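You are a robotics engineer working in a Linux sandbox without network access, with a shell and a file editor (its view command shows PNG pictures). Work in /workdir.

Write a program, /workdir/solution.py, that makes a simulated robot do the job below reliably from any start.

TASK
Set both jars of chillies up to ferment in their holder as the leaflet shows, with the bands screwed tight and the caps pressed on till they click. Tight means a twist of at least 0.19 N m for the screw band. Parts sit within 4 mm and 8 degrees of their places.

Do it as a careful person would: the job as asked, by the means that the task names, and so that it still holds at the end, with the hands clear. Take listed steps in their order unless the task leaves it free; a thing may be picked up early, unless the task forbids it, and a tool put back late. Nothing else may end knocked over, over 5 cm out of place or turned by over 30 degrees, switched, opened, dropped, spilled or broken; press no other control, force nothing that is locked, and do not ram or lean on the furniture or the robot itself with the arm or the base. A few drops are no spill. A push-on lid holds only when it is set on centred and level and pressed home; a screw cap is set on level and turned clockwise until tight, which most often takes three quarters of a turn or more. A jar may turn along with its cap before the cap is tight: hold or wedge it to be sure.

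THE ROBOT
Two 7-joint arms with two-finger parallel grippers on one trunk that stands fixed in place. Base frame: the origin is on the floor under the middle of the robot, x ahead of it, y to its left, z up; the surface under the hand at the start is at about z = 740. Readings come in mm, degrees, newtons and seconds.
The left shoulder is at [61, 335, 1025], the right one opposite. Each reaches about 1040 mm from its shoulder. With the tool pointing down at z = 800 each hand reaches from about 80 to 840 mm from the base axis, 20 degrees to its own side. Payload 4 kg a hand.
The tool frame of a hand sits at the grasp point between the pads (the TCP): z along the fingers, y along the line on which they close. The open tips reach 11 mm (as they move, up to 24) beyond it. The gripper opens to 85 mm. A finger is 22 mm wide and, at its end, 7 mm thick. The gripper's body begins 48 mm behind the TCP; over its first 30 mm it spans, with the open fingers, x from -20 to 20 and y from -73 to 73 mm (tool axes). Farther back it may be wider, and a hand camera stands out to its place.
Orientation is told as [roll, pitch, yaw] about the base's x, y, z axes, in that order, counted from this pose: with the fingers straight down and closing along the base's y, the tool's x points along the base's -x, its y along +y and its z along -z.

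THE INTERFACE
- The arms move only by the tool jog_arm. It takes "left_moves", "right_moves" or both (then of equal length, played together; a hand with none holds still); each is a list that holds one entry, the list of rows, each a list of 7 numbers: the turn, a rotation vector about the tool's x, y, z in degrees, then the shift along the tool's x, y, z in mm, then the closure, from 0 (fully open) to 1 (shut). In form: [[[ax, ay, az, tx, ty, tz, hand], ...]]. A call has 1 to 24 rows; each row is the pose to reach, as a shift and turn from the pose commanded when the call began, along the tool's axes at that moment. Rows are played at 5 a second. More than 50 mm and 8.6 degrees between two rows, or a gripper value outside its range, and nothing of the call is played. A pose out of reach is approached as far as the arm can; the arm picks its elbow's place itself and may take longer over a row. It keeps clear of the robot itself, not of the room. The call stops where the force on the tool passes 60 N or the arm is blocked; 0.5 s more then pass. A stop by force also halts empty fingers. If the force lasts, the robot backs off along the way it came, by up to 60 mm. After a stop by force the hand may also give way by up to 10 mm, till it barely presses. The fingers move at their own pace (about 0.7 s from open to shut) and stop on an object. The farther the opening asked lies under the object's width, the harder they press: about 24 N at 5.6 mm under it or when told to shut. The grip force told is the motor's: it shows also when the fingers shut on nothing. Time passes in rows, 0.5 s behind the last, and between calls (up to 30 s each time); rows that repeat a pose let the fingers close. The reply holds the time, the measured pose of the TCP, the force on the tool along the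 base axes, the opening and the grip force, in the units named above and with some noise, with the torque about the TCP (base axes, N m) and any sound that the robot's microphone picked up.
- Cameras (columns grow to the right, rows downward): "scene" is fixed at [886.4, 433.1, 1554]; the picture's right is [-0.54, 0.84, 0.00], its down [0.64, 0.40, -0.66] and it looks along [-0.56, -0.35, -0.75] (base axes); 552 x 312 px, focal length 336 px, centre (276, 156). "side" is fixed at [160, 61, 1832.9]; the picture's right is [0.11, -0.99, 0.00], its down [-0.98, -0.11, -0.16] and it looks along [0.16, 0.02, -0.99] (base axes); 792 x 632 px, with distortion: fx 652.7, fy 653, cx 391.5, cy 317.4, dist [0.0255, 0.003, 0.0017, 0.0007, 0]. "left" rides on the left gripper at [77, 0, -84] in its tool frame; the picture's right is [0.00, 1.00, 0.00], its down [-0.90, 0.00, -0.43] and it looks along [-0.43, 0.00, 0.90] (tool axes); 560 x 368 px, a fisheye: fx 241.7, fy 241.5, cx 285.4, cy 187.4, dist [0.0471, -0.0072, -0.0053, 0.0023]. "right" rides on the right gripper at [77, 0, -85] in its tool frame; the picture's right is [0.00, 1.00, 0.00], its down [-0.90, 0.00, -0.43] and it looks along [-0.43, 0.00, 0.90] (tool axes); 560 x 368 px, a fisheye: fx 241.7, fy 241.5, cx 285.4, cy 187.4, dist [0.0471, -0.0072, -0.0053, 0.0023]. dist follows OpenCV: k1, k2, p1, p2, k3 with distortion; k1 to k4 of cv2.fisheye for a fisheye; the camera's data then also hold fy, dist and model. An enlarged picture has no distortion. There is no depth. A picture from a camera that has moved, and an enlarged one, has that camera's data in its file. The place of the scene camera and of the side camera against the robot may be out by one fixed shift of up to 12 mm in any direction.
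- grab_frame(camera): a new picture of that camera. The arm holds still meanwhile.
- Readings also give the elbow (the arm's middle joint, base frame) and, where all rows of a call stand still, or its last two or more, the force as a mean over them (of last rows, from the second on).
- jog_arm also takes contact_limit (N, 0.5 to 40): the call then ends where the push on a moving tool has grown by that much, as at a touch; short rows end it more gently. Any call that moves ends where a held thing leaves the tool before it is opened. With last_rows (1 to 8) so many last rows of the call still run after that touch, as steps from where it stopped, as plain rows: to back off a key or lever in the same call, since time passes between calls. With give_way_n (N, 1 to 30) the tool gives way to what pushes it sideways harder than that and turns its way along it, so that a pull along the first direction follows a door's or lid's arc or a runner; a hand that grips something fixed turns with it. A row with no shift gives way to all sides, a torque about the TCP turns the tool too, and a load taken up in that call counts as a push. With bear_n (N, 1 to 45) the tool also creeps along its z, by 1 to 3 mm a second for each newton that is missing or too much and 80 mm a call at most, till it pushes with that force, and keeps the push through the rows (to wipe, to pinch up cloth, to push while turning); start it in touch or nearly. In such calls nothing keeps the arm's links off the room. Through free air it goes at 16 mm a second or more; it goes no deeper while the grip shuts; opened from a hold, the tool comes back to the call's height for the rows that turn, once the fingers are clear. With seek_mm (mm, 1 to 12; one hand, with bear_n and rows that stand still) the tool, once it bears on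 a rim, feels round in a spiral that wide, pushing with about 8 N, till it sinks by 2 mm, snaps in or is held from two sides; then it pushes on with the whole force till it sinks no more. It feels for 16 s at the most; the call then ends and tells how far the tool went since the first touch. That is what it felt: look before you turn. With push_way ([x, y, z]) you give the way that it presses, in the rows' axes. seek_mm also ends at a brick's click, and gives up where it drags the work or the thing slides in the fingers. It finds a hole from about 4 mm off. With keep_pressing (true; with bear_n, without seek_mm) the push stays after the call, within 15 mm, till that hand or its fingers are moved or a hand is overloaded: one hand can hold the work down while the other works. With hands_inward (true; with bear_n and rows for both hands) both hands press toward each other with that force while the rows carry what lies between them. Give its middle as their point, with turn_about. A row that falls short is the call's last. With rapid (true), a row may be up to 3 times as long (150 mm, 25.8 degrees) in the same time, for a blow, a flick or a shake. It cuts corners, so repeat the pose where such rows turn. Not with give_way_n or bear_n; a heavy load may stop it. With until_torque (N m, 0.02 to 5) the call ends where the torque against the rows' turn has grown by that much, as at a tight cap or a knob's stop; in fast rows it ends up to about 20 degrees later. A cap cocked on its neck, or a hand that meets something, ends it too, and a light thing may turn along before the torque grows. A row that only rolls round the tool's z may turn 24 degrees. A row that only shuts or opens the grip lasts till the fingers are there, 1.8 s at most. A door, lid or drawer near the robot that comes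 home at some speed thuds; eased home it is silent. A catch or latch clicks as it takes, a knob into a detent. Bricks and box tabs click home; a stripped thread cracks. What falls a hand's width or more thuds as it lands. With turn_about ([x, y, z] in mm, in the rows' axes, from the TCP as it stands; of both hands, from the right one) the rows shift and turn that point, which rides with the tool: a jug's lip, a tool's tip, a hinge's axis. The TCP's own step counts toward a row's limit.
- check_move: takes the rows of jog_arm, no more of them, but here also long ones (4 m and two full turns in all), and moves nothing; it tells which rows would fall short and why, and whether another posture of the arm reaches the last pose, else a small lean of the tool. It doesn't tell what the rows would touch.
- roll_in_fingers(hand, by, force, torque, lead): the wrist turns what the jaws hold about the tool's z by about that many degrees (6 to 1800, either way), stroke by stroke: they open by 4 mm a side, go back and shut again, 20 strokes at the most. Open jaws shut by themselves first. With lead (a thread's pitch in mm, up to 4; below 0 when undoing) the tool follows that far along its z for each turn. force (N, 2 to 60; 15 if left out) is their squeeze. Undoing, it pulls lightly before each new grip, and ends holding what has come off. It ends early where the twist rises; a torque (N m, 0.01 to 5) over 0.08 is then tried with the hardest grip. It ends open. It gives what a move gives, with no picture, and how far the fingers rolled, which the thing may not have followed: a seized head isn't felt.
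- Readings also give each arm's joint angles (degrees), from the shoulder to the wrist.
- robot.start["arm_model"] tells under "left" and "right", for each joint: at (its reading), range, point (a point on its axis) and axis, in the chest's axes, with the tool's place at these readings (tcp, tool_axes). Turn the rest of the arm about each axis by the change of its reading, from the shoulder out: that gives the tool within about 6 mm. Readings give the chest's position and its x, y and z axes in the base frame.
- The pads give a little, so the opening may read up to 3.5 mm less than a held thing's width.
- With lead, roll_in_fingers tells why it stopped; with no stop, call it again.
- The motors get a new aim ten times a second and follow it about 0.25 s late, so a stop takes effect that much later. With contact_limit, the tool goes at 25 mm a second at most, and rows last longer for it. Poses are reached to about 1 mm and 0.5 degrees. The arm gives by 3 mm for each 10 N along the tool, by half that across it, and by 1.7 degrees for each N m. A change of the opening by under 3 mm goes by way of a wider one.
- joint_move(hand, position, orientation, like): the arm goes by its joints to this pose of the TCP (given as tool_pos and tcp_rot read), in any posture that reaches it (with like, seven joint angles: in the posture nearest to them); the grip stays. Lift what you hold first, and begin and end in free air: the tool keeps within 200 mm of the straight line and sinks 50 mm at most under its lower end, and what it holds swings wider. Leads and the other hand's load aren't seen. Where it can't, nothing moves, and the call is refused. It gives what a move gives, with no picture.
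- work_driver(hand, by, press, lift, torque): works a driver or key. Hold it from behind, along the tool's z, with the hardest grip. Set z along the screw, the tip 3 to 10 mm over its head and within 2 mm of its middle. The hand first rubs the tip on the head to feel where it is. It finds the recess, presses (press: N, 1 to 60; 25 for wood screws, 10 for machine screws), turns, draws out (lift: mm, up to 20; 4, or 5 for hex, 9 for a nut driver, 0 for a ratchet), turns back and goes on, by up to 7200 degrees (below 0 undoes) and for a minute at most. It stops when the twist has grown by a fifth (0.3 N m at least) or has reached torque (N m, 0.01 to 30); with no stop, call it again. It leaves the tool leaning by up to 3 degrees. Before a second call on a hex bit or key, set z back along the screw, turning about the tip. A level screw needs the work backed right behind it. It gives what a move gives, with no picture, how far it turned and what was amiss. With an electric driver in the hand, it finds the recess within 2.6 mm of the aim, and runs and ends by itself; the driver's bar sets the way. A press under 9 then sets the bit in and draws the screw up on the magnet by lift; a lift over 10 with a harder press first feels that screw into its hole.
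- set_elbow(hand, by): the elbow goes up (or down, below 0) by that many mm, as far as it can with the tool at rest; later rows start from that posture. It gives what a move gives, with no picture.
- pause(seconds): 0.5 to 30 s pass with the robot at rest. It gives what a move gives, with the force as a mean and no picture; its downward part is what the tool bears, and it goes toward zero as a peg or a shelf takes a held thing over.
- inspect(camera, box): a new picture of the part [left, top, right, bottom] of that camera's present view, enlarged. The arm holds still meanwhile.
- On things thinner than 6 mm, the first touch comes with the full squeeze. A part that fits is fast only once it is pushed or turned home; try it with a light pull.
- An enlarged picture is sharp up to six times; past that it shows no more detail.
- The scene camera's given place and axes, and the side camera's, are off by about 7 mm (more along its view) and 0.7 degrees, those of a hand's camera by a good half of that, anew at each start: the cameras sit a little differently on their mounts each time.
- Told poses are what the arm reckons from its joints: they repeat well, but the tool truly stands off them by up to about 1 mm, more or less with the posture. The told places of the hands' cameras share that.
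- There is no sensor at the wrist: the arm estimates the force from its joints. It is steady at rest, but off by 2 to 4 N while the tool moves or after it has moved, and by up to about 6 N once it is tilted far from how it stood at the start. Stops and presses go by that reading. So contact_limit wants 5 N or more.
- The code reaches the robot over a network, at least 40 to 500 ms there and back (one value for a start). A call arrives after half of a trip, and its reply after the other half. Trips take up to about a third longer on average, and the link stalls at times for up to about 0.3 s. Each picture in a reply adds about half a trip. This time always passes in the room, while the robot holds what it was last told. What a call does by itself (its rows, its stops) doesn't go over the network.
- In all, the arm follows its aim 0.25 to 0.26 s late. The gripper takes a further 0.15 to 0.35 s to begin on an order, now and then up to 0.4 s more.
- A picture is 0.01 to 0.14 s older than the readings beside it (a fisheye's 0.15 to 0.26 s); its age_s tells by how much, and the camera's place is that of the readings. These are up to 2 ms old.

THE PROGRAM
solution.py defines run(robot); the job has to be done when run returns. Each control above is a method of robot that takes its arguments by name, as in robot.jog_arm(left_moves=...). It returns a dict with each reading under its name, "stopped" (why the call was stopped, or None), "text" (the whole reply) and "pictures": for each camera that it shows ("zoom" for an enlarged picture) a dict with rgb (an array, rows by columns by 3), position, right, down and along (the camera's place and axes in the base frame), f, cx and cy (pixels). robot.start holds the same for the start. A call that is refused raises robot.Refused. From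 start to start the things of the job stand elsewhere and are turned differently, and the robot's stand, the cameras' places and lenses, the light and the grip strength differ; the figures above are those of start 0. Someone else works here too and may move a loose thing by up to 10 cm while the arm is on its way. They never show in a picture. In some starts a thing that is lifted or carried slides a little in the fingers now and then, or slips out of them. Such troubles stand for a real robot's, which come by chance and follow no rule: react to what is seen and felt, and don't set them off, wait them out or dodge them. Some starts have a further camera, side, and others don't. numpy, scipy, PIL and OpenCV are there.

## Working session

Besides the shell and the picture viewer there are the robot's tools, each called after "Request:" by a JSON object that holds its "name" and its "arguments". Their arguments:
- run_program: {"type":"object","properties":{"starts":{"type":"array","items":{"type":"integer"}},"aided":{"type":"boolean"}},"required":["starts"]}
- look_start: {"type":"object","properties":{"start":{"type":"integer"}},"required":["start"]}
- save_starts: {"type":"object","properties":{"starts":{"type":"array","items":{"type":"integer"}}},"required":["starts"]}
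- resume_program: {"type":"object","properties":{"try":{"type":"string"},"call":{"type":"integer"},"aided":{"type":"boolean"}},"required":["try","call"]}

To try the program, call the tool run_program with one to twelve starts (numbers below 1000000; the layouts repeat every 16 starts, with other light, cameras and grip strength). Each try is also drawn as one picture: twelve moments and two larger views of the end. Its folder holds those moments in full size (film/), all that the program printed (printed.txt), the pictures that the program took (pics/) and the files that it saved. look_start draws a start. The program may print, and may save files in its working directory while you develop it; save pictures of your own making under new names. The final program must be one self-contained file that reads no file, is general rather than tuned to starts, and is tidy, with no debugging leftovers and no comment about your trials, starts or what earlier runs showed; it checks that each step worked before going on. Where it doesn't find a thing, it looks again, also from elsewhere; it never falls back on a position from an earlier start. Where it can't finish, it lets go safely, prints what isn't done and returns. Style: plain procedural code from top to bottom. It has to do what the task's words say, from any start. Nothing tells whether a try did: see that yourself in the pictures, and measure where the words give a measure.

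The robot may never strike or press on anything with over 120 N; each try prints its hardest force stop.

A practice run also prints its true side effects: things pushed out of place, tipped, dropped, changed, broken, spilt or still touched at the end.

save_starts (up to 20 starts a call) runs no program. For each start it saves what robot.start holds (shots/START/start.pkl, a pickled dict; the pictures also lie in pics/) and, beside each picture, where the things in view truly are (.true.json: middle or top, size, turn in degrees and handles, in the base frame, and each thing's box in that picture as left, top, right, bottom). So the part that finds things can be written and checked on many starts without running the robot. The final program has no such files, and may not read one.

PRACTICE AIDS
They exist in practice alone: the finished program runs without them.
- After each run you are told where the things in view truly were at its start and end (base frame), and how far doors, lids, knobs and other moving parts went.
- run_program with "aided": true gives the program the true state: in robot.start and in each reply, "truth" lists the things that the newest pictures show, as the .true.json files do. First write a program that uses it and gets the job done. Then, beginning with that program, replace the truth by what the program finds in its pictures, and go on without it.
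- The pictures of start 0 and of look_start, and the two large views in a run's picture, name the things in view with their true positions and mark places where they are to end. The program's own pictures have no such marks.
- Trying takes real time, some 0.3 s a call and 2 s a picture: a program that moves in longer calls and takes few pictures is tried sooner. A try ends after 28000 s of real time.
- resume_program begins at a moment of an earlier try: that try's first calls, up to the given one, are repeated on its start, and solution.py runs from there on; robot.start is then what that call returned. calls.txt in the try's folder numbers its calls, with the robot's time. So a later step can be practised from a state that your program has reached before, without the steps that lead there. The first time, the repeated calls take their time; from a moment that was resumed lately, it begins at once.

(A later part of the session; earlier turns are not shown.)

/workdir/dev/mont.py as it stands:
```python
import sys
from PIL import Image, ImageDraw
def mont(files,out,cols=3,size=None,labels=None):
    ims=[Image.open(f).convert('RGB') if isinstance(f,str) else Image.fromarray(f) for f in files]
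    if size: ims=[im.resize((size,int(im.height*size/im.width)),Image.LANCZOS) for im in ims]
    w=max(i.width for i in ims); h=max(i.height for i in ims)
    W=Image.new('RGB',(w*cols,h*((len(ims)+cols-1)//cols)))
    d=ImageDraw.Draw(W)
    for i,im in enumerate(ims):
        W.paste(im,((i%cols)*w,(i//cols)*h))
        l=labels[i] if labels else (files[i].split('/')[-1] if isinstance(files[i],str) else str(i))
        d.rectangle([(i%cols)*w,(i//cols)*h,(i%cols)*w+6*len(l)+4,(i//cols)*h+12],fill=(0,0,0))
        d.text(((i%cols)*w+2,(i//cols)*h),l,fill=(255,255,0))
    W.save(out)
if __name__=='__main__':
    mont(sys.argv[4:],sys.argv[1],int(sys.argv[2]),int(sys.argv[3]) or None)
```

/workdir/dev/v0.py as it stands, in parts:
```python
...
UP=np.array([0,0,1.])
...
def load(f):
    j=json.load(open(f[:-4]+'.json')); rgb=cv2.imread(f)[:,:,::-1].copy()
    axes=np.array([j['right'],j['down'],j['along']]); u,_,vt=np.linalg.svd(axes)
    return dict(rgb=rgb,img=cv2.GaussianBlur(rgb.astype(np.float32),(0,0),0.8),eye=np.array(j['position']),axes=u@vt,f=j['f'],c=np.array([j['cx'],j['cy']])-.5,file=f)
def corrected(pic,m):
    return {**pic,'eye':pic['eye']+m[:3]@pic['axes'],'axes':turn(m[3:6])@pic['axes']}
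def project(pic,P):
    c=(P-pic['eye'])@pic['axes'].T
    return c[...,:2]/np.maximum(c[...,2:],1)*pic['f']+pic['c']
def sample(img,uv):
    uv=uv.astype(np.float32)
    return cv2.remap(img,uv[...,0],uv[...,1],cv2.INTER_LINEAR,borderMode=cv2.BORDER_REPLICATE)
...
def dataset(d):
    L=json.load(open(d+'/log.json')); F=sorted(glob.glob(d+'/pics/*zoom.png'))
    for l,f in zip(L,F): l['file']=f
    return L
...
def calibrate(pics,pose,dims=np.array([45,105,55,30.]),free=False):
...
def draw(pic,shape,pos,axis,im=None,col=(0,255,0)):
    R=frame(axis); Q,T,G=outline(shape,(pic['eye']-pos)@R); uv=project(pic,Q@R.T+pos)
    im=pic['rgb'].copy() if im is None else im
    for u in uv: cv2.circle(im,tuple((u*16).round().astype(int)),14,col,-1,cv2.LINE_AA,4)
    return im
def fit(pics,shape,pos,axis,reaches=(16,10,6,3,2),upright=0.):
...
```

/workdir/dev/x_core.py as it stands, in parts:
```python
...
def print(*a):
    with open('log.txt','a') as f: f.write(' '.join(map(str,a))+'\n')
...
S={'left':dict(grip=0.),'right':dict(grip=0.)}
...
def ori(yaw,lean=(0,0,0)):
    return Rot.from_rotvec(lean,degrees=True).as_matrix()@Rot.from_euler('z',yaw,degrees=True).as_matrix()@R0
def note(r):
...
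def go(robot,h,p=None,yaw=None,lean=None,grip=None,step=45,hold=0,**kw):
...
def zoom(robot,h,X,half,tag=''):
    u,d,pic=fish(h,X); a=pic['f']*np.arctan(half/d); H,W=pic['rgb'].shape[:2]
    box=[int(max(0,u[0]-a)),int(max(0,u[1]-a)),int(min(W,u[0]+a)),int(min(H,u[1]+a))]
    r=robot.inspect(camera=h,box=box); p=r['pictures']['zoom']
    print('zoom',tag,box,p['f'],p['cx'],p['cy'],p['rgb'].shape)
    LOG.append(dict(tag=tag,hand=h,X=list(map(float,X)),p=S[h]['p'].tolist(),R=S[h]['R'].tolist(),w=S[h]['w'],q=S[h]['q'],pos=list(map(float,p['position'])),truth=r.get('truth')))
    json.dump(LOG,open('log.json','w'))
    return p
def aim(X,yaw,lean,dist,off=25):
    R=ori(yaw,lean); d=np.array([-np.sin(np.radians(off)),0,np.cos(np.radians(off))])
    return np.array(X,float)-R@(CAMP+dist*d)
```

View /tmp/m0.png

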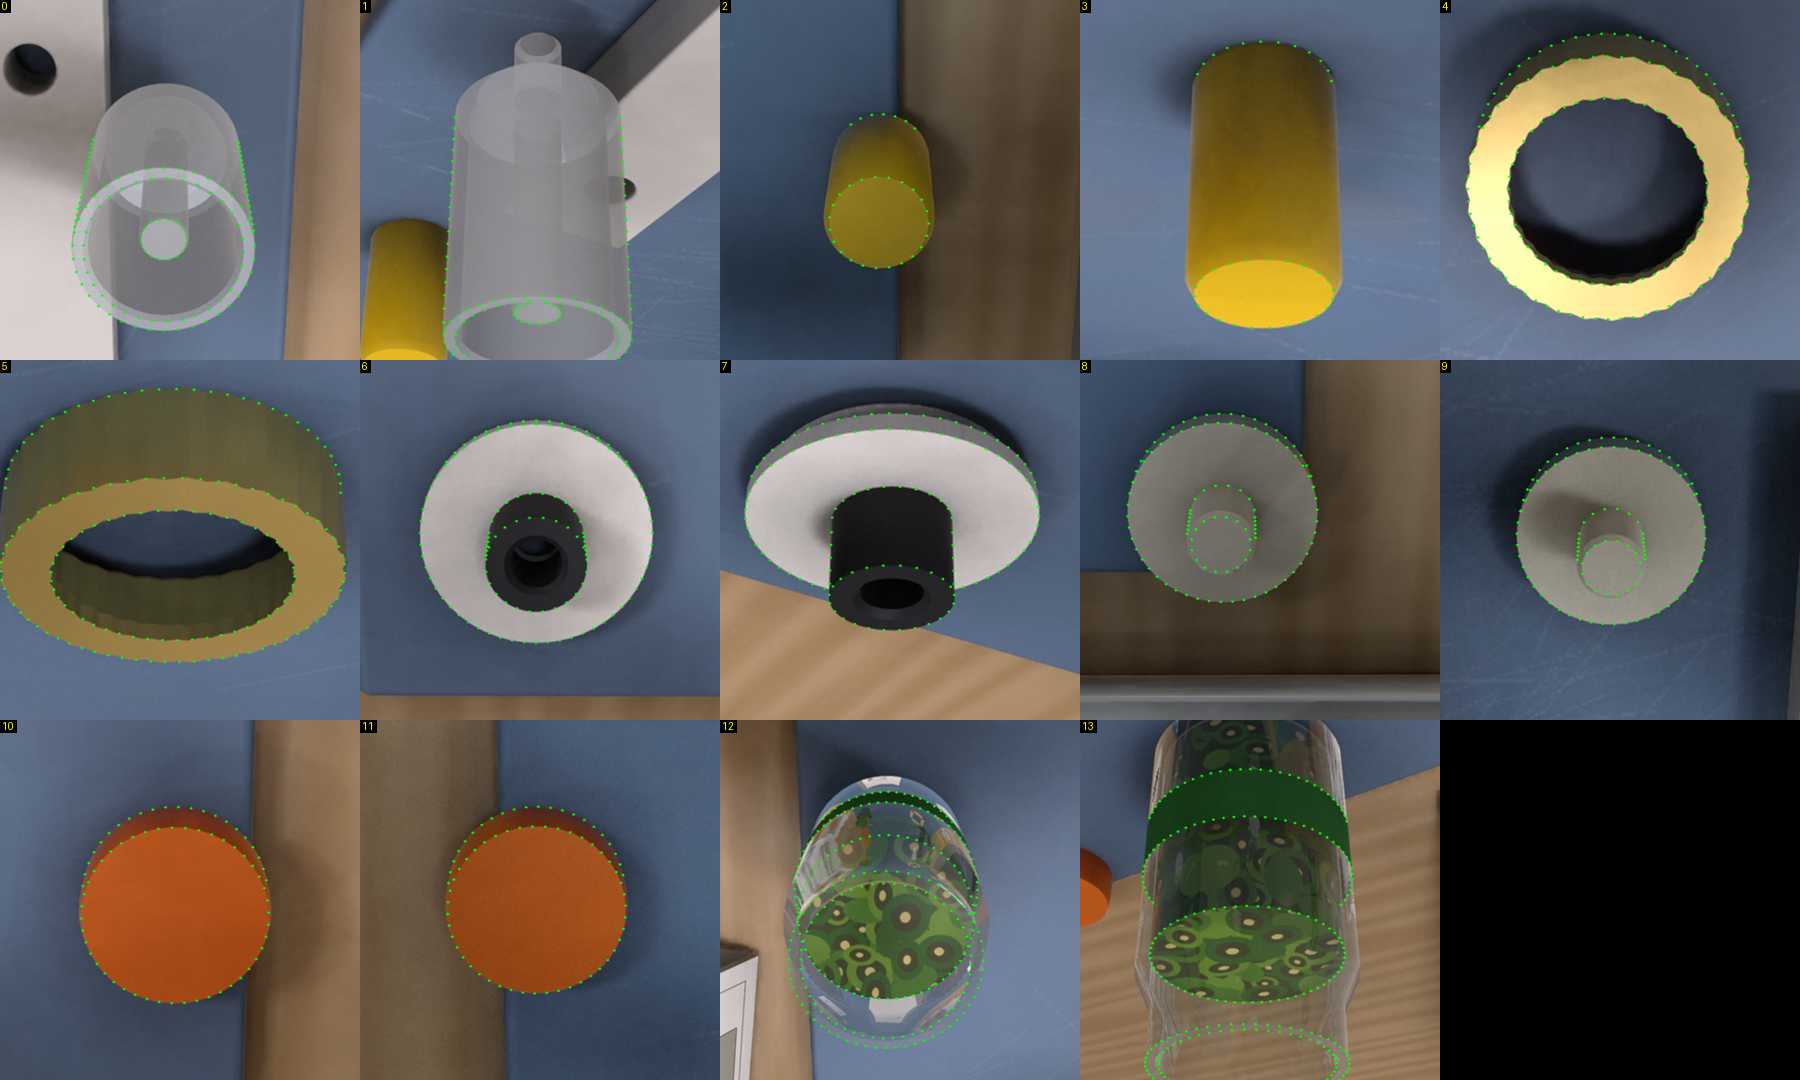

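```bash
cd /workdir; cat >> dev/v0.py <<'EOF'
SHAPES={
'cup':dict(rings=[(15.9,66),(14,66),(4.05,61),(16,17)],walls=[(16,17,66)],solids=[(14,16,17,66)],h=66),
'bell':dict(rings=[(9.6,36),(10.9,1)],walls=[(10.9,2,33)],solids=[(0,10.9,1,33),(0,9.6,0,36)],h=36),
'band':dict(rings=[(27.85,16),(19.8,16),(28.3,0)],walls=[],solids=[(19.8,27.9,0,16)],h=16),
'lid':dict(rings=[(24.4,9),(24.4,6),(10,24),(10,9)],walls=[(10,9,24)],solids=[(0,24.4,6,9),(0,10,9,24)],h=24),
'weight':dict(rings=[(20.5,9),(20.5,1.4),(6,26),(7,9)],walls=[(7,9,25)],solids=[(0,20.5,1.4,9),(0,7,9,25)],h=26),
'cap':dict(rings=[(18.95,12),(19.5,0)],walls=[],solids=[(0,19,0,12)],h=12),
'jar':dict(rings=[(29.2,46),(29.2,30),(24.5,100),(21.5,100)],walls=[(29.1,6,72)],solids=[(0,29.1,4,70)],h=100),
}
def topic(p):
    axes=np.array([p['right'],p['down'],p['along']]); u,_,vt=np.linalg.svd(axes); rgb=np.ascontiguousarray(p['rgb'])
    return dict(rgb=rgb,img=cv2.GaussianBlur(rgb.astype(np.float32),(0,0),0.8),eye=np.array(p['position']),axes=u@vt,f=p['f'],c=np.array([p['cx'],p['cy']])-.5)
EOF
cat > dev/x_mech.py <<'EOF'
np.set_printoptions(precision=2,suppress=True,linewidth=200)
CAL={}
Z0=[0,0,0]
def tip(w): return 10.5+np.sqrt(57.15**2-(w/2-4.9)**2)-43.04
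def clos(w): return float(np.clip(1-w/85,0,1))
def look(robot,h,X,half,tag=''): return corrected(topic(zoom(robot,h,X,half,tag)),CAL[h])
N=[0]
def measure(robot,h,k,pos,axis=UP,upright=0,tag=''):
    sh=SHAPES[k]; p=look(robot,h,pos+axis*sh['h']/2,75 if k=='jar' else 48,tag+k)
    a,b=fit([p],sh,pos,axis,(20,14,10,6,3,2),upright); N[0]+=1
    cv2.imwrite('fit_%02d_%s%s.png'%(N[0],tag,k),draw(p,sh,a,b)[:,:,::-1])
    s=S[h]; print('  FIT',tag,k,a,np.degrees(b[:2]),'moved',a-pos,'in tool',(a-s['p'])@s['R'],np.degrees((b@s['R'])[:2]))
    return a,b
def exact(robot,h,p,yaw=None,lean=Z0,n=3):
    for i in range(n):
        go(robot,h,p,yaw,lean)
        if np.linalg.norm((S[h]['p']-p)[:2])<.3 and np.linalg.norm(S[h]['lean']-lean)<.3: break
def watch(robot,tag,z=860):
    zoom(robot,'right',[*S['pocket'][:2],z],70,'watch '+tag)
def calib(robot,h,hc):
    pics=[]
    for yaw,lean,dist in [(-90,[0,0,0],330),(-90,[0,0,0],225),(-180,[0,0,0],225),(-270,[0,0,0],225),(-270,[0,0,0],330)]:
        go(robot,h,aim(hc,yaw,lean,dist,20),yaw,lean); pics.append(topic(zoom(robot,h,hc,125,'calib')))
    x,m=calibrate(pics,np.r_[hc,0]); CAL[h]=x; print('CAL',x,m); return x
GR={'jar':(58,45,100),'weight':(14,15,26),'lid':(20,12,24),'band':(56,2,16),'cup':(32,44,66),'bell':(22,27,36),'cap':(39,2.5,12)}
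def pick(robot,h,k,X,yaw):
    w,tz,ht=GR[k]
    go(robot,h,[*S[h]['p'][:2],1000]); go(robot,h,[X[0],X[1],1000],yaw,Z0,grip=0)
    go(robot,h,[X[0],X[1],X[2]+ht+75],yaw,Z0,grip=clos(w+22))
    pos,ax=measure(robot,h,k,np.array(X,float),upright=300)
    g=pos+UP*(tz+tip(w))
    go(robot,h,g+[0,0,ht-tz+8],yaw,Z0); exact(robot,h,g,yaw)
    go(robot,h,grip=1,hold=3)
    rel=(pos-S[h]['p'])@S[h]['R']
    go(robot,h,S[h]['p']+[0,0,30],step=15); go(robot,h,[*S[h]['p'][:2],1030])
    s=S[h]; a,b=measure(robot,h,k,s['p']+s['R']@rel,tag='held ')
    return (a-s['p'])@s['R']
def over(robot,h,k,rel,target,yaw):
    R=ori(yaw); go(robot,h,[*(target-R@rel)[:2],1030],yaw,Z0)
    exact(robot,h,target-R@rel,yaw)
def down(robot,h,dz,lim,step=3):
    return go(robot,h,S[h]['p']-[0,0,dz],step=step,contact_limit=lim)
def release(robot,h,k,extra=12):
    go(robot,h,grip=clos(GR[k][0]+extra),hold=3); go(robot,h,S[h]['p']+[0,0,70],step=20)
def state(save=None,load=None):
    if save: pickle.dump(({k:v for k,v in S.items()},CAL),open(save,'wb'))
    if load:
        a,b=pickle.load(open(load,'rb')); S.update(a); CAL.update(b)
EOF
cat dev/v0.py dev/x_core.py dev/x_mech.py > solution.py; cat >> solution.py <<'EOF'
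def run(robot):
    S['start']=robot.start; note(robot.start)
    T=robot.start['truth']; T=T['things'] if isinstance(T,dict) else T
    H=[t for t in T if t['name']=='jar holder'][0]; hc=np.array([*H['centre'][:2],780.]); by=hc[1]; bx=hc[0]-50
    def where(k):
        t=max([t for t in T if t['name'].endswith(k)],key=lambda t:t['centre'][1]); return np.array([*t['centre'][:2],t['foot_top_z'][0]])
    go(robot,'right',[330,-330,1080],-180,Z0)
    h='left'; go(robot,h,[450,100,1100],-90,Z0)
    x=calib(robot,h,hc); pocket=S['pocket']=x[6:9]+[0,55,0]
    go(robot,h,[400,by+200,950],-90,Z0)
    for w in (85,60,40,20,0):
        go(robot,h,grip=clos(w),hold=3); zoom(robot,h,S[h]['p']-[0,0,5],60,'fingers')
    go(robot,'right',aim([*pocket[:2],860],-280,[45,0,0],300,25),-280,[45,0,0])
    watch(robot,'empty')
    yaw=-90
    rel=pick(robot,h,'jar',where('jar'),yaw)
    over(robot,h,'jar',rel,pocket+[0,0,5],yaw); watch(robot,'jar')
    down(robot,h,35,8); watch(robot,'jar'); release(robot,h,'jar',20)
    jar,_=measure(robot,h,'jar',pocket-[0,0,18],upright=300)
    for k,z,dz in [('weight',104,45),('lid',104,20),('band',108,25)]:
        rel=pick(robot,h,k,where(k),yaw)
        over(robot,h,k,rel,jar+[0,0,z],yaw)
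        s=S[h]; measure(robot,h,k,s['p']+s['R']@rel,tag='held ')
        down(robot,h,dz,6); watch(robot,k)
        s=S[h]; print('bottom of',k,'at',s['p']+s['R']@rel-jar)
        if k=='band': break
        release(robot,h,k,6)
        measure(robot,h,k,jar+[0,0,70 if k=='weight' else 94],tag='placed ')
    S['jar']=jar; S['T']=T; state(save='state.pkl')
EOF
```

```text
(no output)
```

Request:
{"name": "run_program", "arguments": {"starts": [14], "aided": true}}

```text
start 14: the program ran to its end; ended at 142 s after 109 calls; force stops 5, the hardest at 85 N; side effects: fj band0 is still touched; picture: runs/006_start14/film.png
truly, at the start (base frame, mm): red chilli jar middle [394.0, 282.0, 800.0], turned 159.0 degrees; pickling weight middle [476.0, 306.0, 763.0], turned -106.0 degrees; grommet lid middle [671.0, 470.0, 762.0], turned 174.0 degrees; airlock cup middle [337.0, 172.0, 773.0], turned -156.0 degrees; airlock bell middle [672.0, 83.0, 768.0], turned -10.0 degrees; green chilli jar middle [430.0, -23.0, 800.0], turned 0.0 degrees; pickling weight middle [576.0, -177.0, 763.0], turned -15.0 degrees; grommet lid middle [427.0, -228.0, 762.0], turned 62.0 degrees; airlock cup middle [615.0, 285.0, 783.0], turned -15.0 degrees; airlock bell middle [511.0, -101.0, 768.0], turned 131.0 degrees; screw band middle [579.0, 438.0, 758.0], turned 40.0 degrees; airlock cap middle [419.0, 459.0, 756.0], turned 31.0 degrees; screw band middle [642.0, -256.0, 758.0], turned 151.0 degrees; airlock cap middle [580.0, -61.0, 756.0], turned -34.0 degrees; blue prep board middle [520.0, 110.0, 753.0], turned -90.0 degrees; jar holder middle [570.0, 110.0, 765.0], turned -90.0 degrees
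truly, at the end (base frame, mm): red chilli jar middle [657.0, 402.0, 779.0], turned 129.0 degrees; pickling weight middle [705.0, 123.0, 753.0], turned -179.0 degrees; grommet lid middle [717.0, 494.0, 752.0], turned 162.0 degrees; airlock cup middle [337.0, 172.0, 773.0], turned -156.0 degrees; airlock bell middle [672.0, 83.0, 768.0], turned -10.0 degrees; green chilli jar middle [430.0, -23.0, 800.0], turned 0.0 degrees; pickling weight middle [576.0, -177.0, 763.0], turned -16.0 degrees; grommet lid middle [427.0, -228.0, 762.0], turned 62.0 degrees; airlock cup middle [615.0, 285.0, 783.0], turned -15.0 degrees; airlock bell middle [511.0, -101.0, 768.0], turned 131.0 degrees; screw band middle [549.0, 164.0, 854.0], turned 24.0 degrees; airlock cap middle [419.0, 459.0, 756.0], turned 31.0 degrees; screw band middle [642.0, -256.0, 758.0], turned 151.0 degrees; airlock cap middle [580.0, -61.0, 756.0], turned -34.0 degrees; jar holder middle [570.0, 110.0, 765.0], turned -90.0 degrees; blue prep board middle [520.0, 110.0, 753.0], turned -90.0 degrees
```

```bash
cd /workdir/runs/006*; sed -e 's/\["left joints.*//' -e 's/\["right joints.*//' log.txt | tail -n +14 | cut -c1-200
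```

```text
zoom calib [197, 77, 372, 251] 696.4 283.1 359.3 (560, 560, 3)
CAL [ -0.23  -0.68   2.45  -0.05   0.13  -0.05 569.91 109.09 780.01   0.    45.   105.    55.    30.  ] [np.float64(0.79), np.float64(0.57), np.float64(0.54), np.float64(0.53), np.float64(0.53)]
go [400. 310. 950.] left [415.2 288.3 953.9] yaw -106.2 [-0.3 -0.3] q7 -79.1 F [0.8, -0.4, 0.5] T [0.0, -0.08, 0.06] w 85.3 0.1 None t 28.6 
go [400. 310. 950.] left [401.  310.3 950.9] yaw -90.1 [0.4 0.4] q7 -91.9 F [1.0, -0.6, 1.3] T [-0.03, -0.03, 0.1] w 85.3 0.1 None t 29.8 
go [401.  310.3 950.9] left [400.6 310.2 951.3] yaw -90.2 [0.4 0.3] q7 -91.9 F [0.5, -0.6, 0.7] T [0.03, 0.02, 0.04] w 85.3 0.1 None t 31.1 
zoom fingers [171, 138, 399, 365] 456.4 281.0 112.0 (560, 560, 3)
go [400.6 310.2 951.3] left [400.6 310.2 951.2] yaw -90.2 [0.4 0.3] q7 -91.9 F [0.4, -0.6, 1.0] T [0.02, 0.02, 0.09] w 60.5 0.1 None t 33.1 
zoom fingers [171, 138, 399, 365] 456.4 281.0 112.0 (560, 560, 3)
go [400.6 310.2 951.2] left [400.6 310.2 951.2] yaw -90.2 [0.4 0.3] q7 -91.9 F [0.5, -0.5, 0.9] T [0.01, 0.11, 0.13] w 40.3 0.0 None t 35.0 
zoom fingers [171, 138, 399, 365] 456.4 281.0 112.0 (560, 560, 3)
go [400.6 310.2 951.2] left [400.6 310.2 951.2] yaw -90.2 [0.4 0.3] q7 -91.9 F [0.5, -0.5, 0.9] T [-0.05, 0.02, 0.1] w 20.4 0.1 None t 37.0 
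zoom fingers [171, 138, 399, 365] 456.4 281.0 112.0 (560, 560, 3)
go [400.6 310.2 951.2] left [400.6 310.2 951.2] yaw -90.2 [0.4 0.3] q7 -91.9 F [0.3, -0.4, 0.8] T [-0.07, 0.01, 0.11] w 0.0 26.3 None t 39.1 
zoom fingers [171, 138, 399, 365] 456.4 281.0 112.0 (560, 560, 3)
go [561.3  -3.1 957.8] right [560.6  -1.9 958.5] yaw -279.8 [45.1 -0. ] q7 -97.9 F [1.1, -2.3, -2.1] T [0.33, 0.19, 0.12] w 85.3 0.0 None t 43.6 
zoom watch empty [229, 129, 340, 240] 1179.5 284.4 295.0 (560, 560, 3)
go [ 400.5  310.3 1000. ] left [400.3 310.1 999.8] yaw -90.2 [0.4 0.2] q7 -92.4 F [0.7, -0.8, -0.8] T [0.03, 0.05, -0.07] w 0.0 25.8 None t 44.8 
go [ 394.  282. 1000.] left [394.5 281.8 999.7] yaw -89.8 [0.1 0.1] q7 -97.6 F [0.5, -0.4, -0.2] T [-0.03, 0.03, -0.06] w 85.3 0.0 None t 46.1 
go [394. 282. 925.] left [394.  282.  925.1] yaw -90.3 [-0.4 -0.1] q7 -95.6 F [1.2, -0.4, 0.9] T [-0.16, 0.11, 0.15] w 80.4 0.1 None t 47.6 
zoom jar [206, 86, 363, 242] 791.2 283.3 367.1 (560, 560, 3)
  FIT  jar [393.6  281.75 749.8 ] [ 0.06 -0.11] moved [-0.4  -0.25 -0.2 ] in tool [  0.97  -0.7  175.3 ] [-0.51  0.17]
go [393.6 281.7 877.1] left [393.7 282.3 876.5] yaw -89.7 [0.1 0. ] q7 -96.0 F [0.3, -0.2, -0.1] T [-0.06, -0.09, -0.06] w 80.4 0.1 None t 48.8 
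go [393.6 281.7 814.1] left [393.4 281.4 814.4] yaw -90.3 [0.2 0.2] q7 -96.0 F [1.4, -0.8, -0.3] T [-0.03, 0.06, 0.04] w 80.4 0.0 None t 49.8 
go [393.6 281.7 814.1] left [393.6 281.6 814.7] yaw -89.8 [0.1 0.1] q7 -96.3 F [1.1, -0.8, -0.1] T [-0.04, 0.09, -0.09] w 80.4 0.1 None t 50.6 
go [393.6 281.6 814.7] left [393.5 281.7 814.4] yaw -89.8 [-0.2 -0. ] q7 -95.8 F [0.6, -0.6, 0.2] T [-0.07, 0.1, 0.0] w 57.1 36.0 None t 52.6 
go [393.5 281.7 844.4] left [394.1 281.7 844. ] yaw -89.9 [-0.1 -0. ] q7 -96.0 F [1.0, -1.2, -2.5] T [0.08, 0.0, -0.05] w 57.1 35.7 None t 53.6 
go [ 394.1  281.7 1030. ] left [ 392.1  282.3 1030.1] yaw -89.8 [-0.1 -0. ] q7 -97.5 F [1.2, -0.7, -2.7] T [-0.08, 0.16, 0.0] w 57.1 36.0 None t 55.4 
zoom held jar [155, 109, 415, 368] 385.9 280.9 155.9 (560, 560, 3)
  FIT held  jar [391.84 281.23 965.  ] [ 0.18 -0.46] moved [-0.36 -1.23 -0.5 ] in tool [-0.96 -0.27 65.1 ] [-0.56  0.17]
go [ 570.2  165.  1030. ] left [ 571.1  164.5 1030.3] yaw -89.9 [-0.2 -0. ] q7 -106.9 F [0.8, -1.1, -3.1] T [0.05, 0.01, 0.01] w 57.1 35.6 None t 57.4 
go [570.2 165.  850.1] left [570.5 165.5 850.7] yaw -89.9 [ 0.1 -0.3] q7 -107.0 F [1.2, -0.5, -2.4] T [-0.06, 0.02, 0.0] w 57.1 35.2 None t 59.0 
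go [570.2 165.  850.1] left [570.9 165.7 850.2] yaw -90.2 [0.  0.3] q7 -106.5 F [1.6, -0.5, -2.1] T [-0.03, 0.03, -0.08] w 57.1 35.5 None t 59.8 
go [570.2 165.  850.1] left [569.8 164.7 849.2] yaw -90.2 [ 0.1 -0.1] q7 -106.9 F [1.3, -1.0, -1.9] T [0.13, 0.1, 0.02] w 57.1 35.4 None t 60.6 
zoom watch jar [229, 128, 340, 240] 1169.3 284.3 297.6 (560, 560, 3)
go [569.8 164.7 814.2] left [569.9 164.4 826.5] yaw -90.2 [ 0.1 -0.1] q7 -106.6 F [1.3, -0.4, -0.7] T [0.09, 0.2, 0.0] w 57.1 35.5 stopped in row 11 (left hand): the force on the tool changed by as mu
zoom watch jar [229, 129, 340, 240] 1179.5 284.4 295.0 (560, 560, 3)
go [569.9 164.4 826.5] left [569.6 164.4 826.4] yaw -90.2 [ 0.1 -0.1] q7 -106.6 F [1.7, -0.3, 1.3] T [0.02, 0.17, 0.13] w 78.8 0.2 None t 65.6 
go [569.6 164.4 896.4] left [569.3 164.  897. ] yaw -90.2 [ 0.1 -0.2] q7 -106.6 F [0.2, -0.5, 0.3] T [-0.06, -0.07, -0.11] w 78.8 0.0 None t 67.0 
zoom jar [193, 90, 378, 275] 665.6 279.5 296.0 (560, 560, 3)
  FIT  jar [569.78 163.58 761.26] [ 0.01 -0.19] moved [-0.14 -0.51 -0.75] in tool [ -0.65   0.   135.74] [-0.09  0.21]
go [ 569.3  164.  1000. ] left [569.2 164.6 999.9] yaw -90.2 [ 0.1 -0.2] q7 -106.4 F [0.5, -1.5, 0.8] T [0.11, 0.0, -0.06] w 78.8 0.0 None t 68.5 
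go [ 476.  306. 1000.] left [476.2 305.8 999.8] yaw -89.8 [ 0.1 -0.1] q7 -91.6 F [1.3, -1.1, 0.2] T [0.03, 0.04, -0.09] w 85.3 0.0 None t 70.0 
go [476. 306. 851.] left [474.8 305.7 851. ] yaw -90.0 [-0.1  0.1] q7 -90.6 F [0.2, -1.6, 0.3] T [0.21, -0.07, 0.08] w 35.7 0.0 None t 71.9 
zoom weight [226, 121, 347, 241] 1074.5 274.6 310.6 (560, 560, 3)
  FIT  weight [475.81 305.64 750.13] [ 0.05 -0.03] moved [-0.19 -0.36  0.13] in tool [  0.12   1.19 100.86] [-0.13 -0.05]
go [475.8 305.6 808.7] left [475.9 305.6 808. ] yaw -89.9 [-0.1  0.2] q7 -89.8 F [0.1, -1.2, -0.3] T [0.09, -0.05, 0.1] w 35.7 0.1 None t 72.9 
go [475.8 305.6 789.7] left [475.7 305.5 790.5] yaw -90.0 [ 0.  -0.2] q7 -89.6 F [0.1, -0.2, 0.2] T [-0.18, -0.03, -0.06] w 35.7 0.0 None t 73.7 
go [475.7 305.5 790.5] left [475.9 305.5 790.6] yaw -90.0 [ 0.1 -0.3] q7 -89.7 F [0.4, -0.2, 0.1] T [-0.11, -0.1, -0.07] w 14.1 35.6 None t 75.7 
go [475.9 305.5 820.6] left [476.4 305.8 820.4] yaw -90.0 [ 0.1 -0.3] q7 -89.8 F [1.5, -0.3, -0.2] T [-0.14, 0.23, -0.04] w 14.1 35.7 None t 76.7 
go [ 476.4  305.8 1030. ] left [ 476.2  305.7 1030.7] yaw -90.0 [ 0.1 -0.3] q7 -91.4 F [0.0, -1.1, 0.1] T [0.11, -0.05, -0.04] w 14.1 35.9 None t 78.3 
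zoom held weight [202, 143, 367, 307] 733.0 283.3 147.0 (560, 560, 3)
  FIT held  weight [476.31 305.63 990.44] [ 0.29 -0.09] moved [ 0.2  -0.21  0.21] in tool [-0.14 -0.1  40.26] [0.01 0.59]
go [ 569.9  163.7 1030. ] left [ 570.1  163.9 1029.9] yaw -90.0 [-0.   0.1] q7 -106.9 F [1.0, -1.3, 0.8] T [0.08, 0.08, -0.12] w 14.1 36.0 None t 80.7 
go [569.9 163.7 905.5] left [569.9 162.7 904.9] yaw -90.0 [-0.   0.1] q7 -106.5 F [0.4, -0.7, -0.7] T [-0.01, 0.0, -0.07] w 14.1 36.1 None t 82.6 
go [569.9 163.7 905.5] left [569.8 163.9 906. ] yaw -90.0 [-0.   0.1] q7 -106.4 F [0.6, -0.9, -1.1] T [0.08, -0.03, -0.16] w 14.1 35.7 None t 83.4 
zoom held weight [203, 144, 367, 308] 737.0 281.4 142.9 (560, 560, 3)
  FIT held  weight [569.43 163.83 865.61] [ 0.61 -0.13] moved [-0.2   0.07 -0.14] in tool [-0.07 -0.3  40.39] [-0.13  0.51]
go [569.8 163.9 861. ] left [570.3 164.1 872.8] yaw -90.0 [-0.   0.1] q7 -106.1 F [1.2, -0.7, 0.2] T [-0.02, 0.18, 0.16] w 14.1 35.4 stopped in row 14 (left hand): the force on the tool changed by as 
zoom watch weight [229, 128, 340, 240] 1169.3 284.3 297.6 (560, 560, 3)
bottom of weight at [ 0.35  0.38 71.28]
go [570.3 164.1 872.8] left [570.4 164.  872.9] yaw -90.0 [ 0. -0.] q7 -106.1 F [1.0, -1.1, -0.2] T [0.09, 0.08, 0.07] w 19.1 0.0 None t 88.9 
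go [570.4 164.  942.9] left [570.3 164.8 941.2] yaw -90.0 [-0.   0.1] q7 -106.1 F [0.8, 0.1, -2.7] T [-0.06, 0.12, 0.06] w 19.1 0.1 None t 90.3 
zoom placed weight [227, 121, 342, 236] 1131.6 284.5 324.5 (560, 560, 3)
  FIT placed  weight [570.29 170.83 842.86] [  0.32 -15.08] moved [ 0.51  7.25 11.6 ] in tool [ 6.03  0.16 98.34] [-15.08   0.23]
go [ 570.3  164.8 1000. ] left [ 569.8  164.  1000.3] yaw -90.0 [0.1 0.1] q7 -106.2 F [1.5, -0.4, -2.6] T [-0.06, 0.21, 0.05] w 19.1 0.0 None t 91.6 
go [ 671.  470. 1000.] left [672.  469.9 999.6] yaw -90.0 [-0.2 -0. ] q7 -74.5 F [0.4, -0.3, -2.3] T [0.0, 0.12, -0.07] w 27.9 0.1 None t 94.7 
go [671. 470. 849.] left [672.  470.2 885.2] yaw -90.0 [-0.2 -0.1] q7 -74.3 F [1.2, -1.4, -0.2] T [0.09, 0.03, -0.03] w 26.5 0.0 stopped in row 4 (left hand): the force on the tool passed its limit at
zoom lid [232, 114, 335, 217] 1261.7 290.5 401.1 (560, 560, 3)
  FIT  lid [671.17 471.27 757.51] [-0.05 -0.03] moved [0.17 1.27 7.51] in tool [  1.51  -1.05 127.69] [-0.23  0.05]
go [671.2 471.3 813.9] left [673.7 470.2 884.8] yaw -90.0 [-0.1  0.2] q7 -74.2 F [-1.1, -1.8, 4.3] T [0.12, 0.28, -0.01] w 26.0 0.1 stopped in row 2 (left hand): the force on the tool passed its limit
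go [671.2 471.3 793.9] left [677.  470.4 884.3] yaw -90.0 [ 0.  -0.2] q7 -74.1 F [-0.2, -1.5, 3.7] T [0.02, 0.27, -0.13] w 27.5 0.2 stopped in row 3 (left hand): the force on the tool passed its limit
go [671.2 471.3 793.9] left [687.6 469.8 881.3] yaw -90.4 [ 0.3 -2.4] q7 -73.6 F [0.2, -0.9, 1.7] T [0.04, 0.1, 0.01] w 26.5 0.0 stopped in row 3 (left hand): the force on the tool passed its limit at
go [671.2 471.3 793.9] left [690.2 471.  879.4] yaw -90.1 [ 0.6 -3.8] q7 -73.4 F [-0.1, -1.1, 6.1] T [-0.11, 0.19, -0.13] w 30.4 0.0 stopped in row 2 (left hand): the force on the tool passed its limi
go [690.2 471.  879.4] left [689.7 471.1 879.4] yaw -90.1 [ 0.7 -3.7] q7 -73.5 F [-0.8, -1.5, 5.8] T [-0.01, 0.16, 0.06] w 14.5 36.1 None t 102.9 
go [689.7 471.1 909.4] left [690.6 471.3 907.6] yaw -90.1 [ 0.7 -3.8] q7 -73.6 F [0.7, -0.6, -0.6] T [-0.04, 0.14, -0.11] w 14.1 36.1 None t 103.9 
go [ 690.6  471.3 1030. ] left [ 689.9  471.6 1028.2] yaw -90.1 [ 0.7 -3.8] q7 -74.5 F [1.2, -1.5, 0.1] T [0.09, 0.02, -0.06] w 14.1 36.2 None t 105.8 
zoom held lid [201, 119, 310, 227] 1176.9 436.7 356.3 (560, 560, 3)
  FIT held  lid [669.78 465.69 898.63] [2.2  9.31] moved [-1.8  -6.08 -7.65] in tool [ -7.53 -28.65 127.87] [10.    5.91]
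go [ 598.4  171.1 1030. ] left [ 598.6  172.1 1031.5] yaw -90.1 [-0.3 -0.1] q7 -102.9 F [0.4, -0.7, 0.0] T [-0.06, -0.13, 0.02] w 14.1 35.2 None t 108.8 
go [598.4 171.1 993.1] left [597.6 170.2 992.9] yaw -90.1 [ 0.2 -0.1] q7 -103.9 F [0.3, -0.5, 0.0] T [0.04, 0.04, 0.07] w 14.1 35.5 None t 110.4 
go [598.4 171.1 993.1] left [598.9 170.3 993.1] yaw -90.1 [ 0.2 -0.1] q7 -103.8 F [0.2, -1.0, 0.2] T [-0.01, -0.07, -0.01] w 14.1 35.8 None t 111.2 
go [598.4 171.1 993.1] left [598.4 171.5 992.8] yaw -89.6 [-0.3 -0.2] q7 -103.9 F [-0.4, -1.5, 0.8] T [0.08, -0.18, -0.02] w 14.1 36.3 None t 112.2 
zoom held lid [201, 124, 305, 228] 1234.4 456.7 342.8 (560, 560, 3)
  FIT held  lid [574.22 169.04 873.88] [ -7.3 -13.4] moved [3.97 5.94 9.01] in tool [ -1.66 -24.61 118.85] [-13.64  -7.2 ]
go [598.4 171.5 972.8] left [598.7 171.7 973.2] yaw -89.6 [-0.3 -0.2] q7 -103.7 F [0.2, -0.2, 0.3] T [-0.19, -0.1, 0.12] w 14.1 35.8 None t 114.5 
zoom watch lid [229, 129, 340, 240] 1179.5 284.4 295.0 (560, 560, 3)
bottom of lid at [ 0.78 -0.28 84.01]
go [598.7 171.7 973.2] left [598.3 171.9 973.2] yaw -89.6 [-0.4  0.1] q7 -103.6 F [0.1, -0.6, 0.3] T [0.1, -0.15, 0.04] w 26.9 0.1 None t 116.4 
go [ 598.3  171.9 1043.2] left [ 598.   172.1 1042.7] yaw -89.6 [-0.3  0.1] q7 -103.9 F [0.4, -0.8, 0.3] T [-0.08, 0.03, -0.04] w 26.9 0.1 None t 117.8 
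zoom placed lid [218, 114, 302, 198] 1536.5 450.9 490.9 (560, 560, 3)
  FIT placed  lid [572.02 167.67 873.74] [0.84 3.1 ] moved [ 2.25  4.09 18.48] in tool [ -3.36 -25.71 169.03] [2.8  0.76]
go [ 598.   172.1 1000. ] left [ 598.7  171.4 1000.2] yaw -89.6 [-0.3  0.1] q7 -103.6 F [0.0, -0.4, 1.0] T [0.01, -0.16, 0.07] w 26.9 0.1 None t 119.0 
go [ 579.  438. 1000.] left [ 579.1  437.4 1000.3] yaw -89.9 [ 0.2 -0.1] q7 -74.3 F [1.2, -0.8, 0.3] T [0.04, 0.1, -0.09] w 85.3 0.2 None t 121.7 
go [579. 438. 841.] left [579.3 438.9 842. ] yaw -90.4 [0.1 0.1] q7 -72.8 F [-0.3, -0.5, 0.9] T [0.01, -0.16, 0.0] w 78.3 0.1 None t 123.8 
zoom band [224, 124, 346, 246] 1066.1 281.8 291.3 (560, 560, 3)
  FIT  band [579.19 438.1  747.74] [0.01 0.  ] moved [ 0.19  0.1  -2.26] in tool [-0.97  0.06 94.26] [ 0.1  -0.09]
go [579.2 438.1 791.5] left [579.5 437.3 791.6] yaw -89.9 [-0.4 -0.1] q7 -72.2 F [-0.2, -1.1, 1.3] T [-0.04, -0.12, -0.03] w 78.3 0.1 None t 125.1 
go [579.2 438.1 769.5] left [578.5 438.6 769.2] yaw -89.9 [0.1 0.2] q7 -72.2 F [0.8, -0.7, 1.6] T [0.05, -0.02, 0.08] w 78.3 0.1 None t 125.9 
go [579.2 438.1 769.5] left [579.6 437.8 769.5] yaw -89.9 [0.1 0.1] q7 -72.3 F [0.6, -1.1, 1.2] T [0.0, 0.07, 0.0] w 78.3 0.0 None t 126.7 
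go [579.2 438.1 769.5] left [579.5 437.9 769.4] yaw -89.9 [0.1 0.1] q7 -72.3 F [0.6, -1.2, 1.2] T [0.04, 0.02, -0.02] w 78.3 0.2 None t 127.5 
go [579.5 437.9 769.4] left [578.7 438.7 774.3] yaw -89.9 [ 0.1 -0.1] q7 -72.1 F [-2.3, -1.2, 9.6] T [-0.09, 0.17, -0.14] w 10.7 35.5 None t 130.0 
go [578.7 438.7 804.3] left [578.7 438.7 799.3] yaw -89.9 [ 0.2 -0.1] q7 -72.3 F [-0.1, -2.6, 0.0] T [0.26, -0.18, 0.02] w 10.7 35.6 None t 131.8 
go [ 578.7  438.7 1030. ] left [ 577.3  439.6 1029.2] yaw -89.9 [ 0.2 -0.1] q7 -74.0 F [0.9, 0.1, -0.5] T [-0.13, -0.05, -0.04] w 10.7 35.7 None t 133.6 
zoom held band [200, 150, 372, 322] 684.9 277.8 116.0 (560, 560, 3)
  FIT held  band [ 575.33  439.41 1003.79] [ 7.26 -1.7 ] moved [-2.46  0.37  1.16] in tool [-0.27 -2.02 25.4 ] [-1.51  7.36]
go [ 571.8  163.9 1030. ] left [ 571.9  163.2 1031. ] yaw -90.1 [-0.3 -0.2] q7 -105.2 F [1.3, -0.4, 0.4] T [-0.15, 0.18, -0.08] w 10.7 35.7 None t 135.9 
go [571.8 163.9 894.7] left [571.4 164.4 895.1] yaw -90.1 [0.1 0.1] q7 -104.3 F [0.9, -0.4, 0.6] T [-0.12, 0.12, -0.03] w 10.7 35.8 None t 137.3 
go [571.8 163.9 894.7] left [571.3 164.4 895.2] yaw -90.1 [0.1 0.1] q7 -104.3 F [1.0, -0.2, 0.5] T [-0.18, 0.07, -0.05] w 10.7 35.8 None t 138.1 
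go [571.8 163.9 894.7] left [572.6 163.5 894.3] yaw -90.1 [0.2 0.2] q7 -104.3 F [1.1, -0.3, 0.5] T [-0.1, 0.13, 0.01] w 10.7 35.8 None t 138.9 
zoom held band [194, 150, 368, 323] 675.2 295.3 115.5 (560, 560, 3)
  FIT held  band [570.53 161.52 866.97] [5.97 1.51] moved [ 0.04 -1.8  -1.94] in tool [-2.07 -1.97 27.33] [1.72 5.77]
go [572.6 163.5 869.3] left [572.3 163.5 869.1] yaw -90.1 [0.1 0.2] q7 -104.1 F [0.5, -0.8, 0.6] T [-0.07, 0.08, 0.12] w 10.7 35.3 None t 141.5 
zoom watch band [229, 128, 340, 240] 1169.3 284.3 297.6 (560, 560, 3)
bottom of band at [ 0.42 -0.31 82.44]
```

```bash
cd /workdir; python3 - <<'EOF'
import sys,json,glob
sys.path.insert(0,'dev')
from mont import mont
d='runs/006_start14'; L=json.load(open(d+'/log.json')); F=sorted(glob.glob(d+'/pics/*zoom.png'))
a=[(f,l['tag']) for f,l in zip(F,L) if l['tag'] not in('calib',)]
a=a[0:1]+a[2:3]+a[4:5]+a[6:18]
mont([x[0] for x in a],'/tmp/m0.png',5,360,[x[1] for x in a])
EOF
grep stopped runs/006_start14/log.txt | head -3 | cut -c130-600
```

```text
5 stopped in row 11 (left hand): the force on the tool changed by as much as was asked; the commanded pose now lies on the row's line, as far along as the tool got t 63.5 ["left joints allow a turn about the tool's z of: [330.0, -110.0]", "stopped in row 11 (left hand): the force on the tool changed by as much as was asked; the commanded pose now lies on the row's line, as far along as the tool got"]
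5.4 stopped in row 14 (left hand): the force on the tool changed by as much as was asked; the commanded pose now lies on the row's line, as far along as the tool got t 86.9 ["left joints allow a turn about the tool's z of: [330.0, -110.0]", "stopped in row 14 (left hand): the force on the tool changed by as much as was asked; the commanded pose now lies on the row's line, as far along as the tool got"]
stopped in row 4 (left hand): the force on the tool passed its limit at 60 N (the readings are from after the stop); the commanded pose is now the measured one t 96.1 ["left joints allow a turn about the tool's z of: [280.0, -120.0]", 'stops so far: 1, the hardest at 60 N', 'stopped in row 4 (left hand): the force on the tool passed its limit at 60 N (the readings are from after the stop); the commanded pose is now the measured one']
```

View /tmp/m0.png

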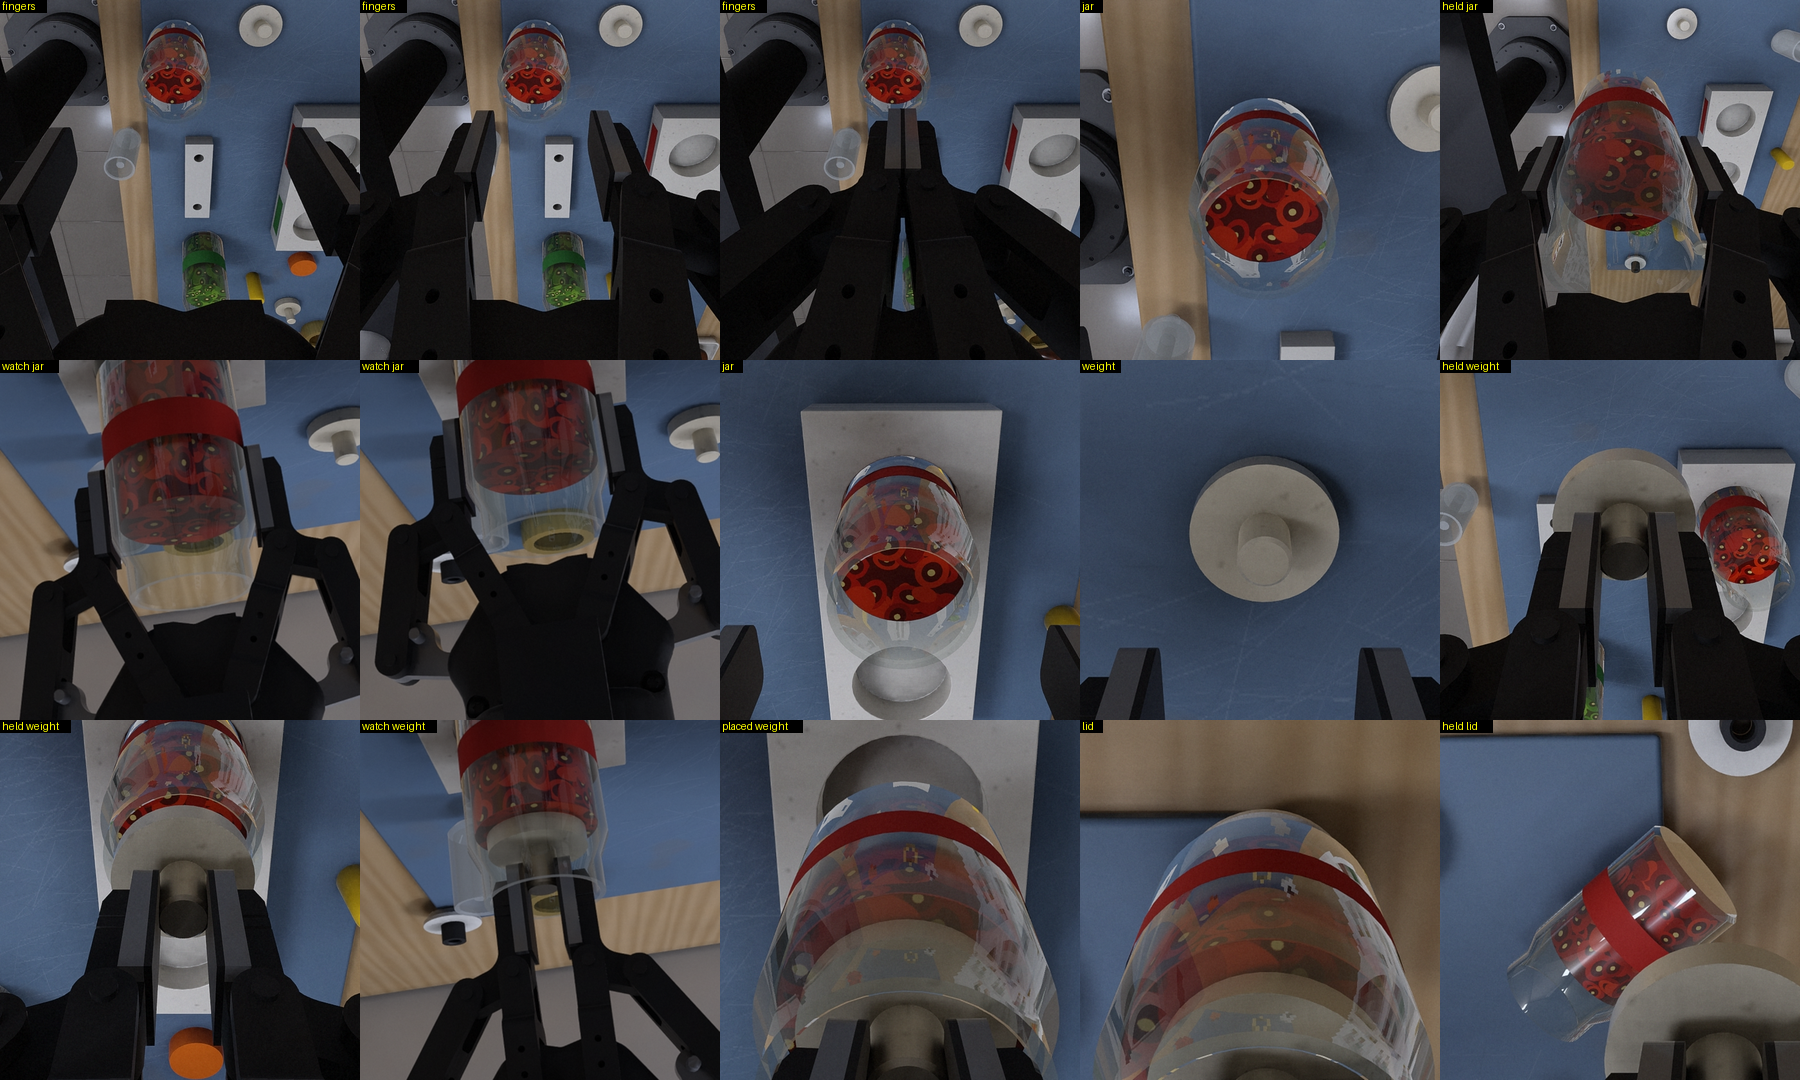

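```bash
cd /workdir; cat > dev/t_fing.py <<'EOF'
import sys,pickle,time; sys.path.insert(0,'dev')
from v0 import *
from mont import mont
L=dataset('runs/006_start14'); m=np.array([-0.23,-0.68,2.45,-0.05,0.13,-0.05])
def grid(l,x=11,sc=8):
    p=corrected(load(l['file']),m); R=np.array(l['R']); o=np.array(l['p'])
    y,z=np.meshgrid(np.arange(-10,70,1/sc),np.arange(30,-50,-1/sc))
    im=sample(p['rgb'],project(p,o+np.stack([y*0+x,y,z],-1)@R.T))
    im=(255*(im/255.)**.5).astype(np.uint8)
    for k in range(-50,30,10): cv2.line(im,(0,int((30-k)*sc)),(im.shape[1],int((30-k)*sc)),(255,0,0) if k==0 else (255,255,0),1)
    for k in range(-10,70,10): cv2.line(im,(int((k+10)*sc),0),(int((k+10)*sc),im.shape[0]),(255,0,0) if k==0 else (255,255,0),1)
    return im
F=[l for l in L if l['tag']=='fingers']; H=[l for l in L if l['tag']=='held weight']
mont([grid(l) for l in F+H[:1]],'/tmp/m0.png',3,600,[str(l['w']) for l in F+H[:1]])
EOF
python3 dev/t_fing.py
```

```text
(no output)
```

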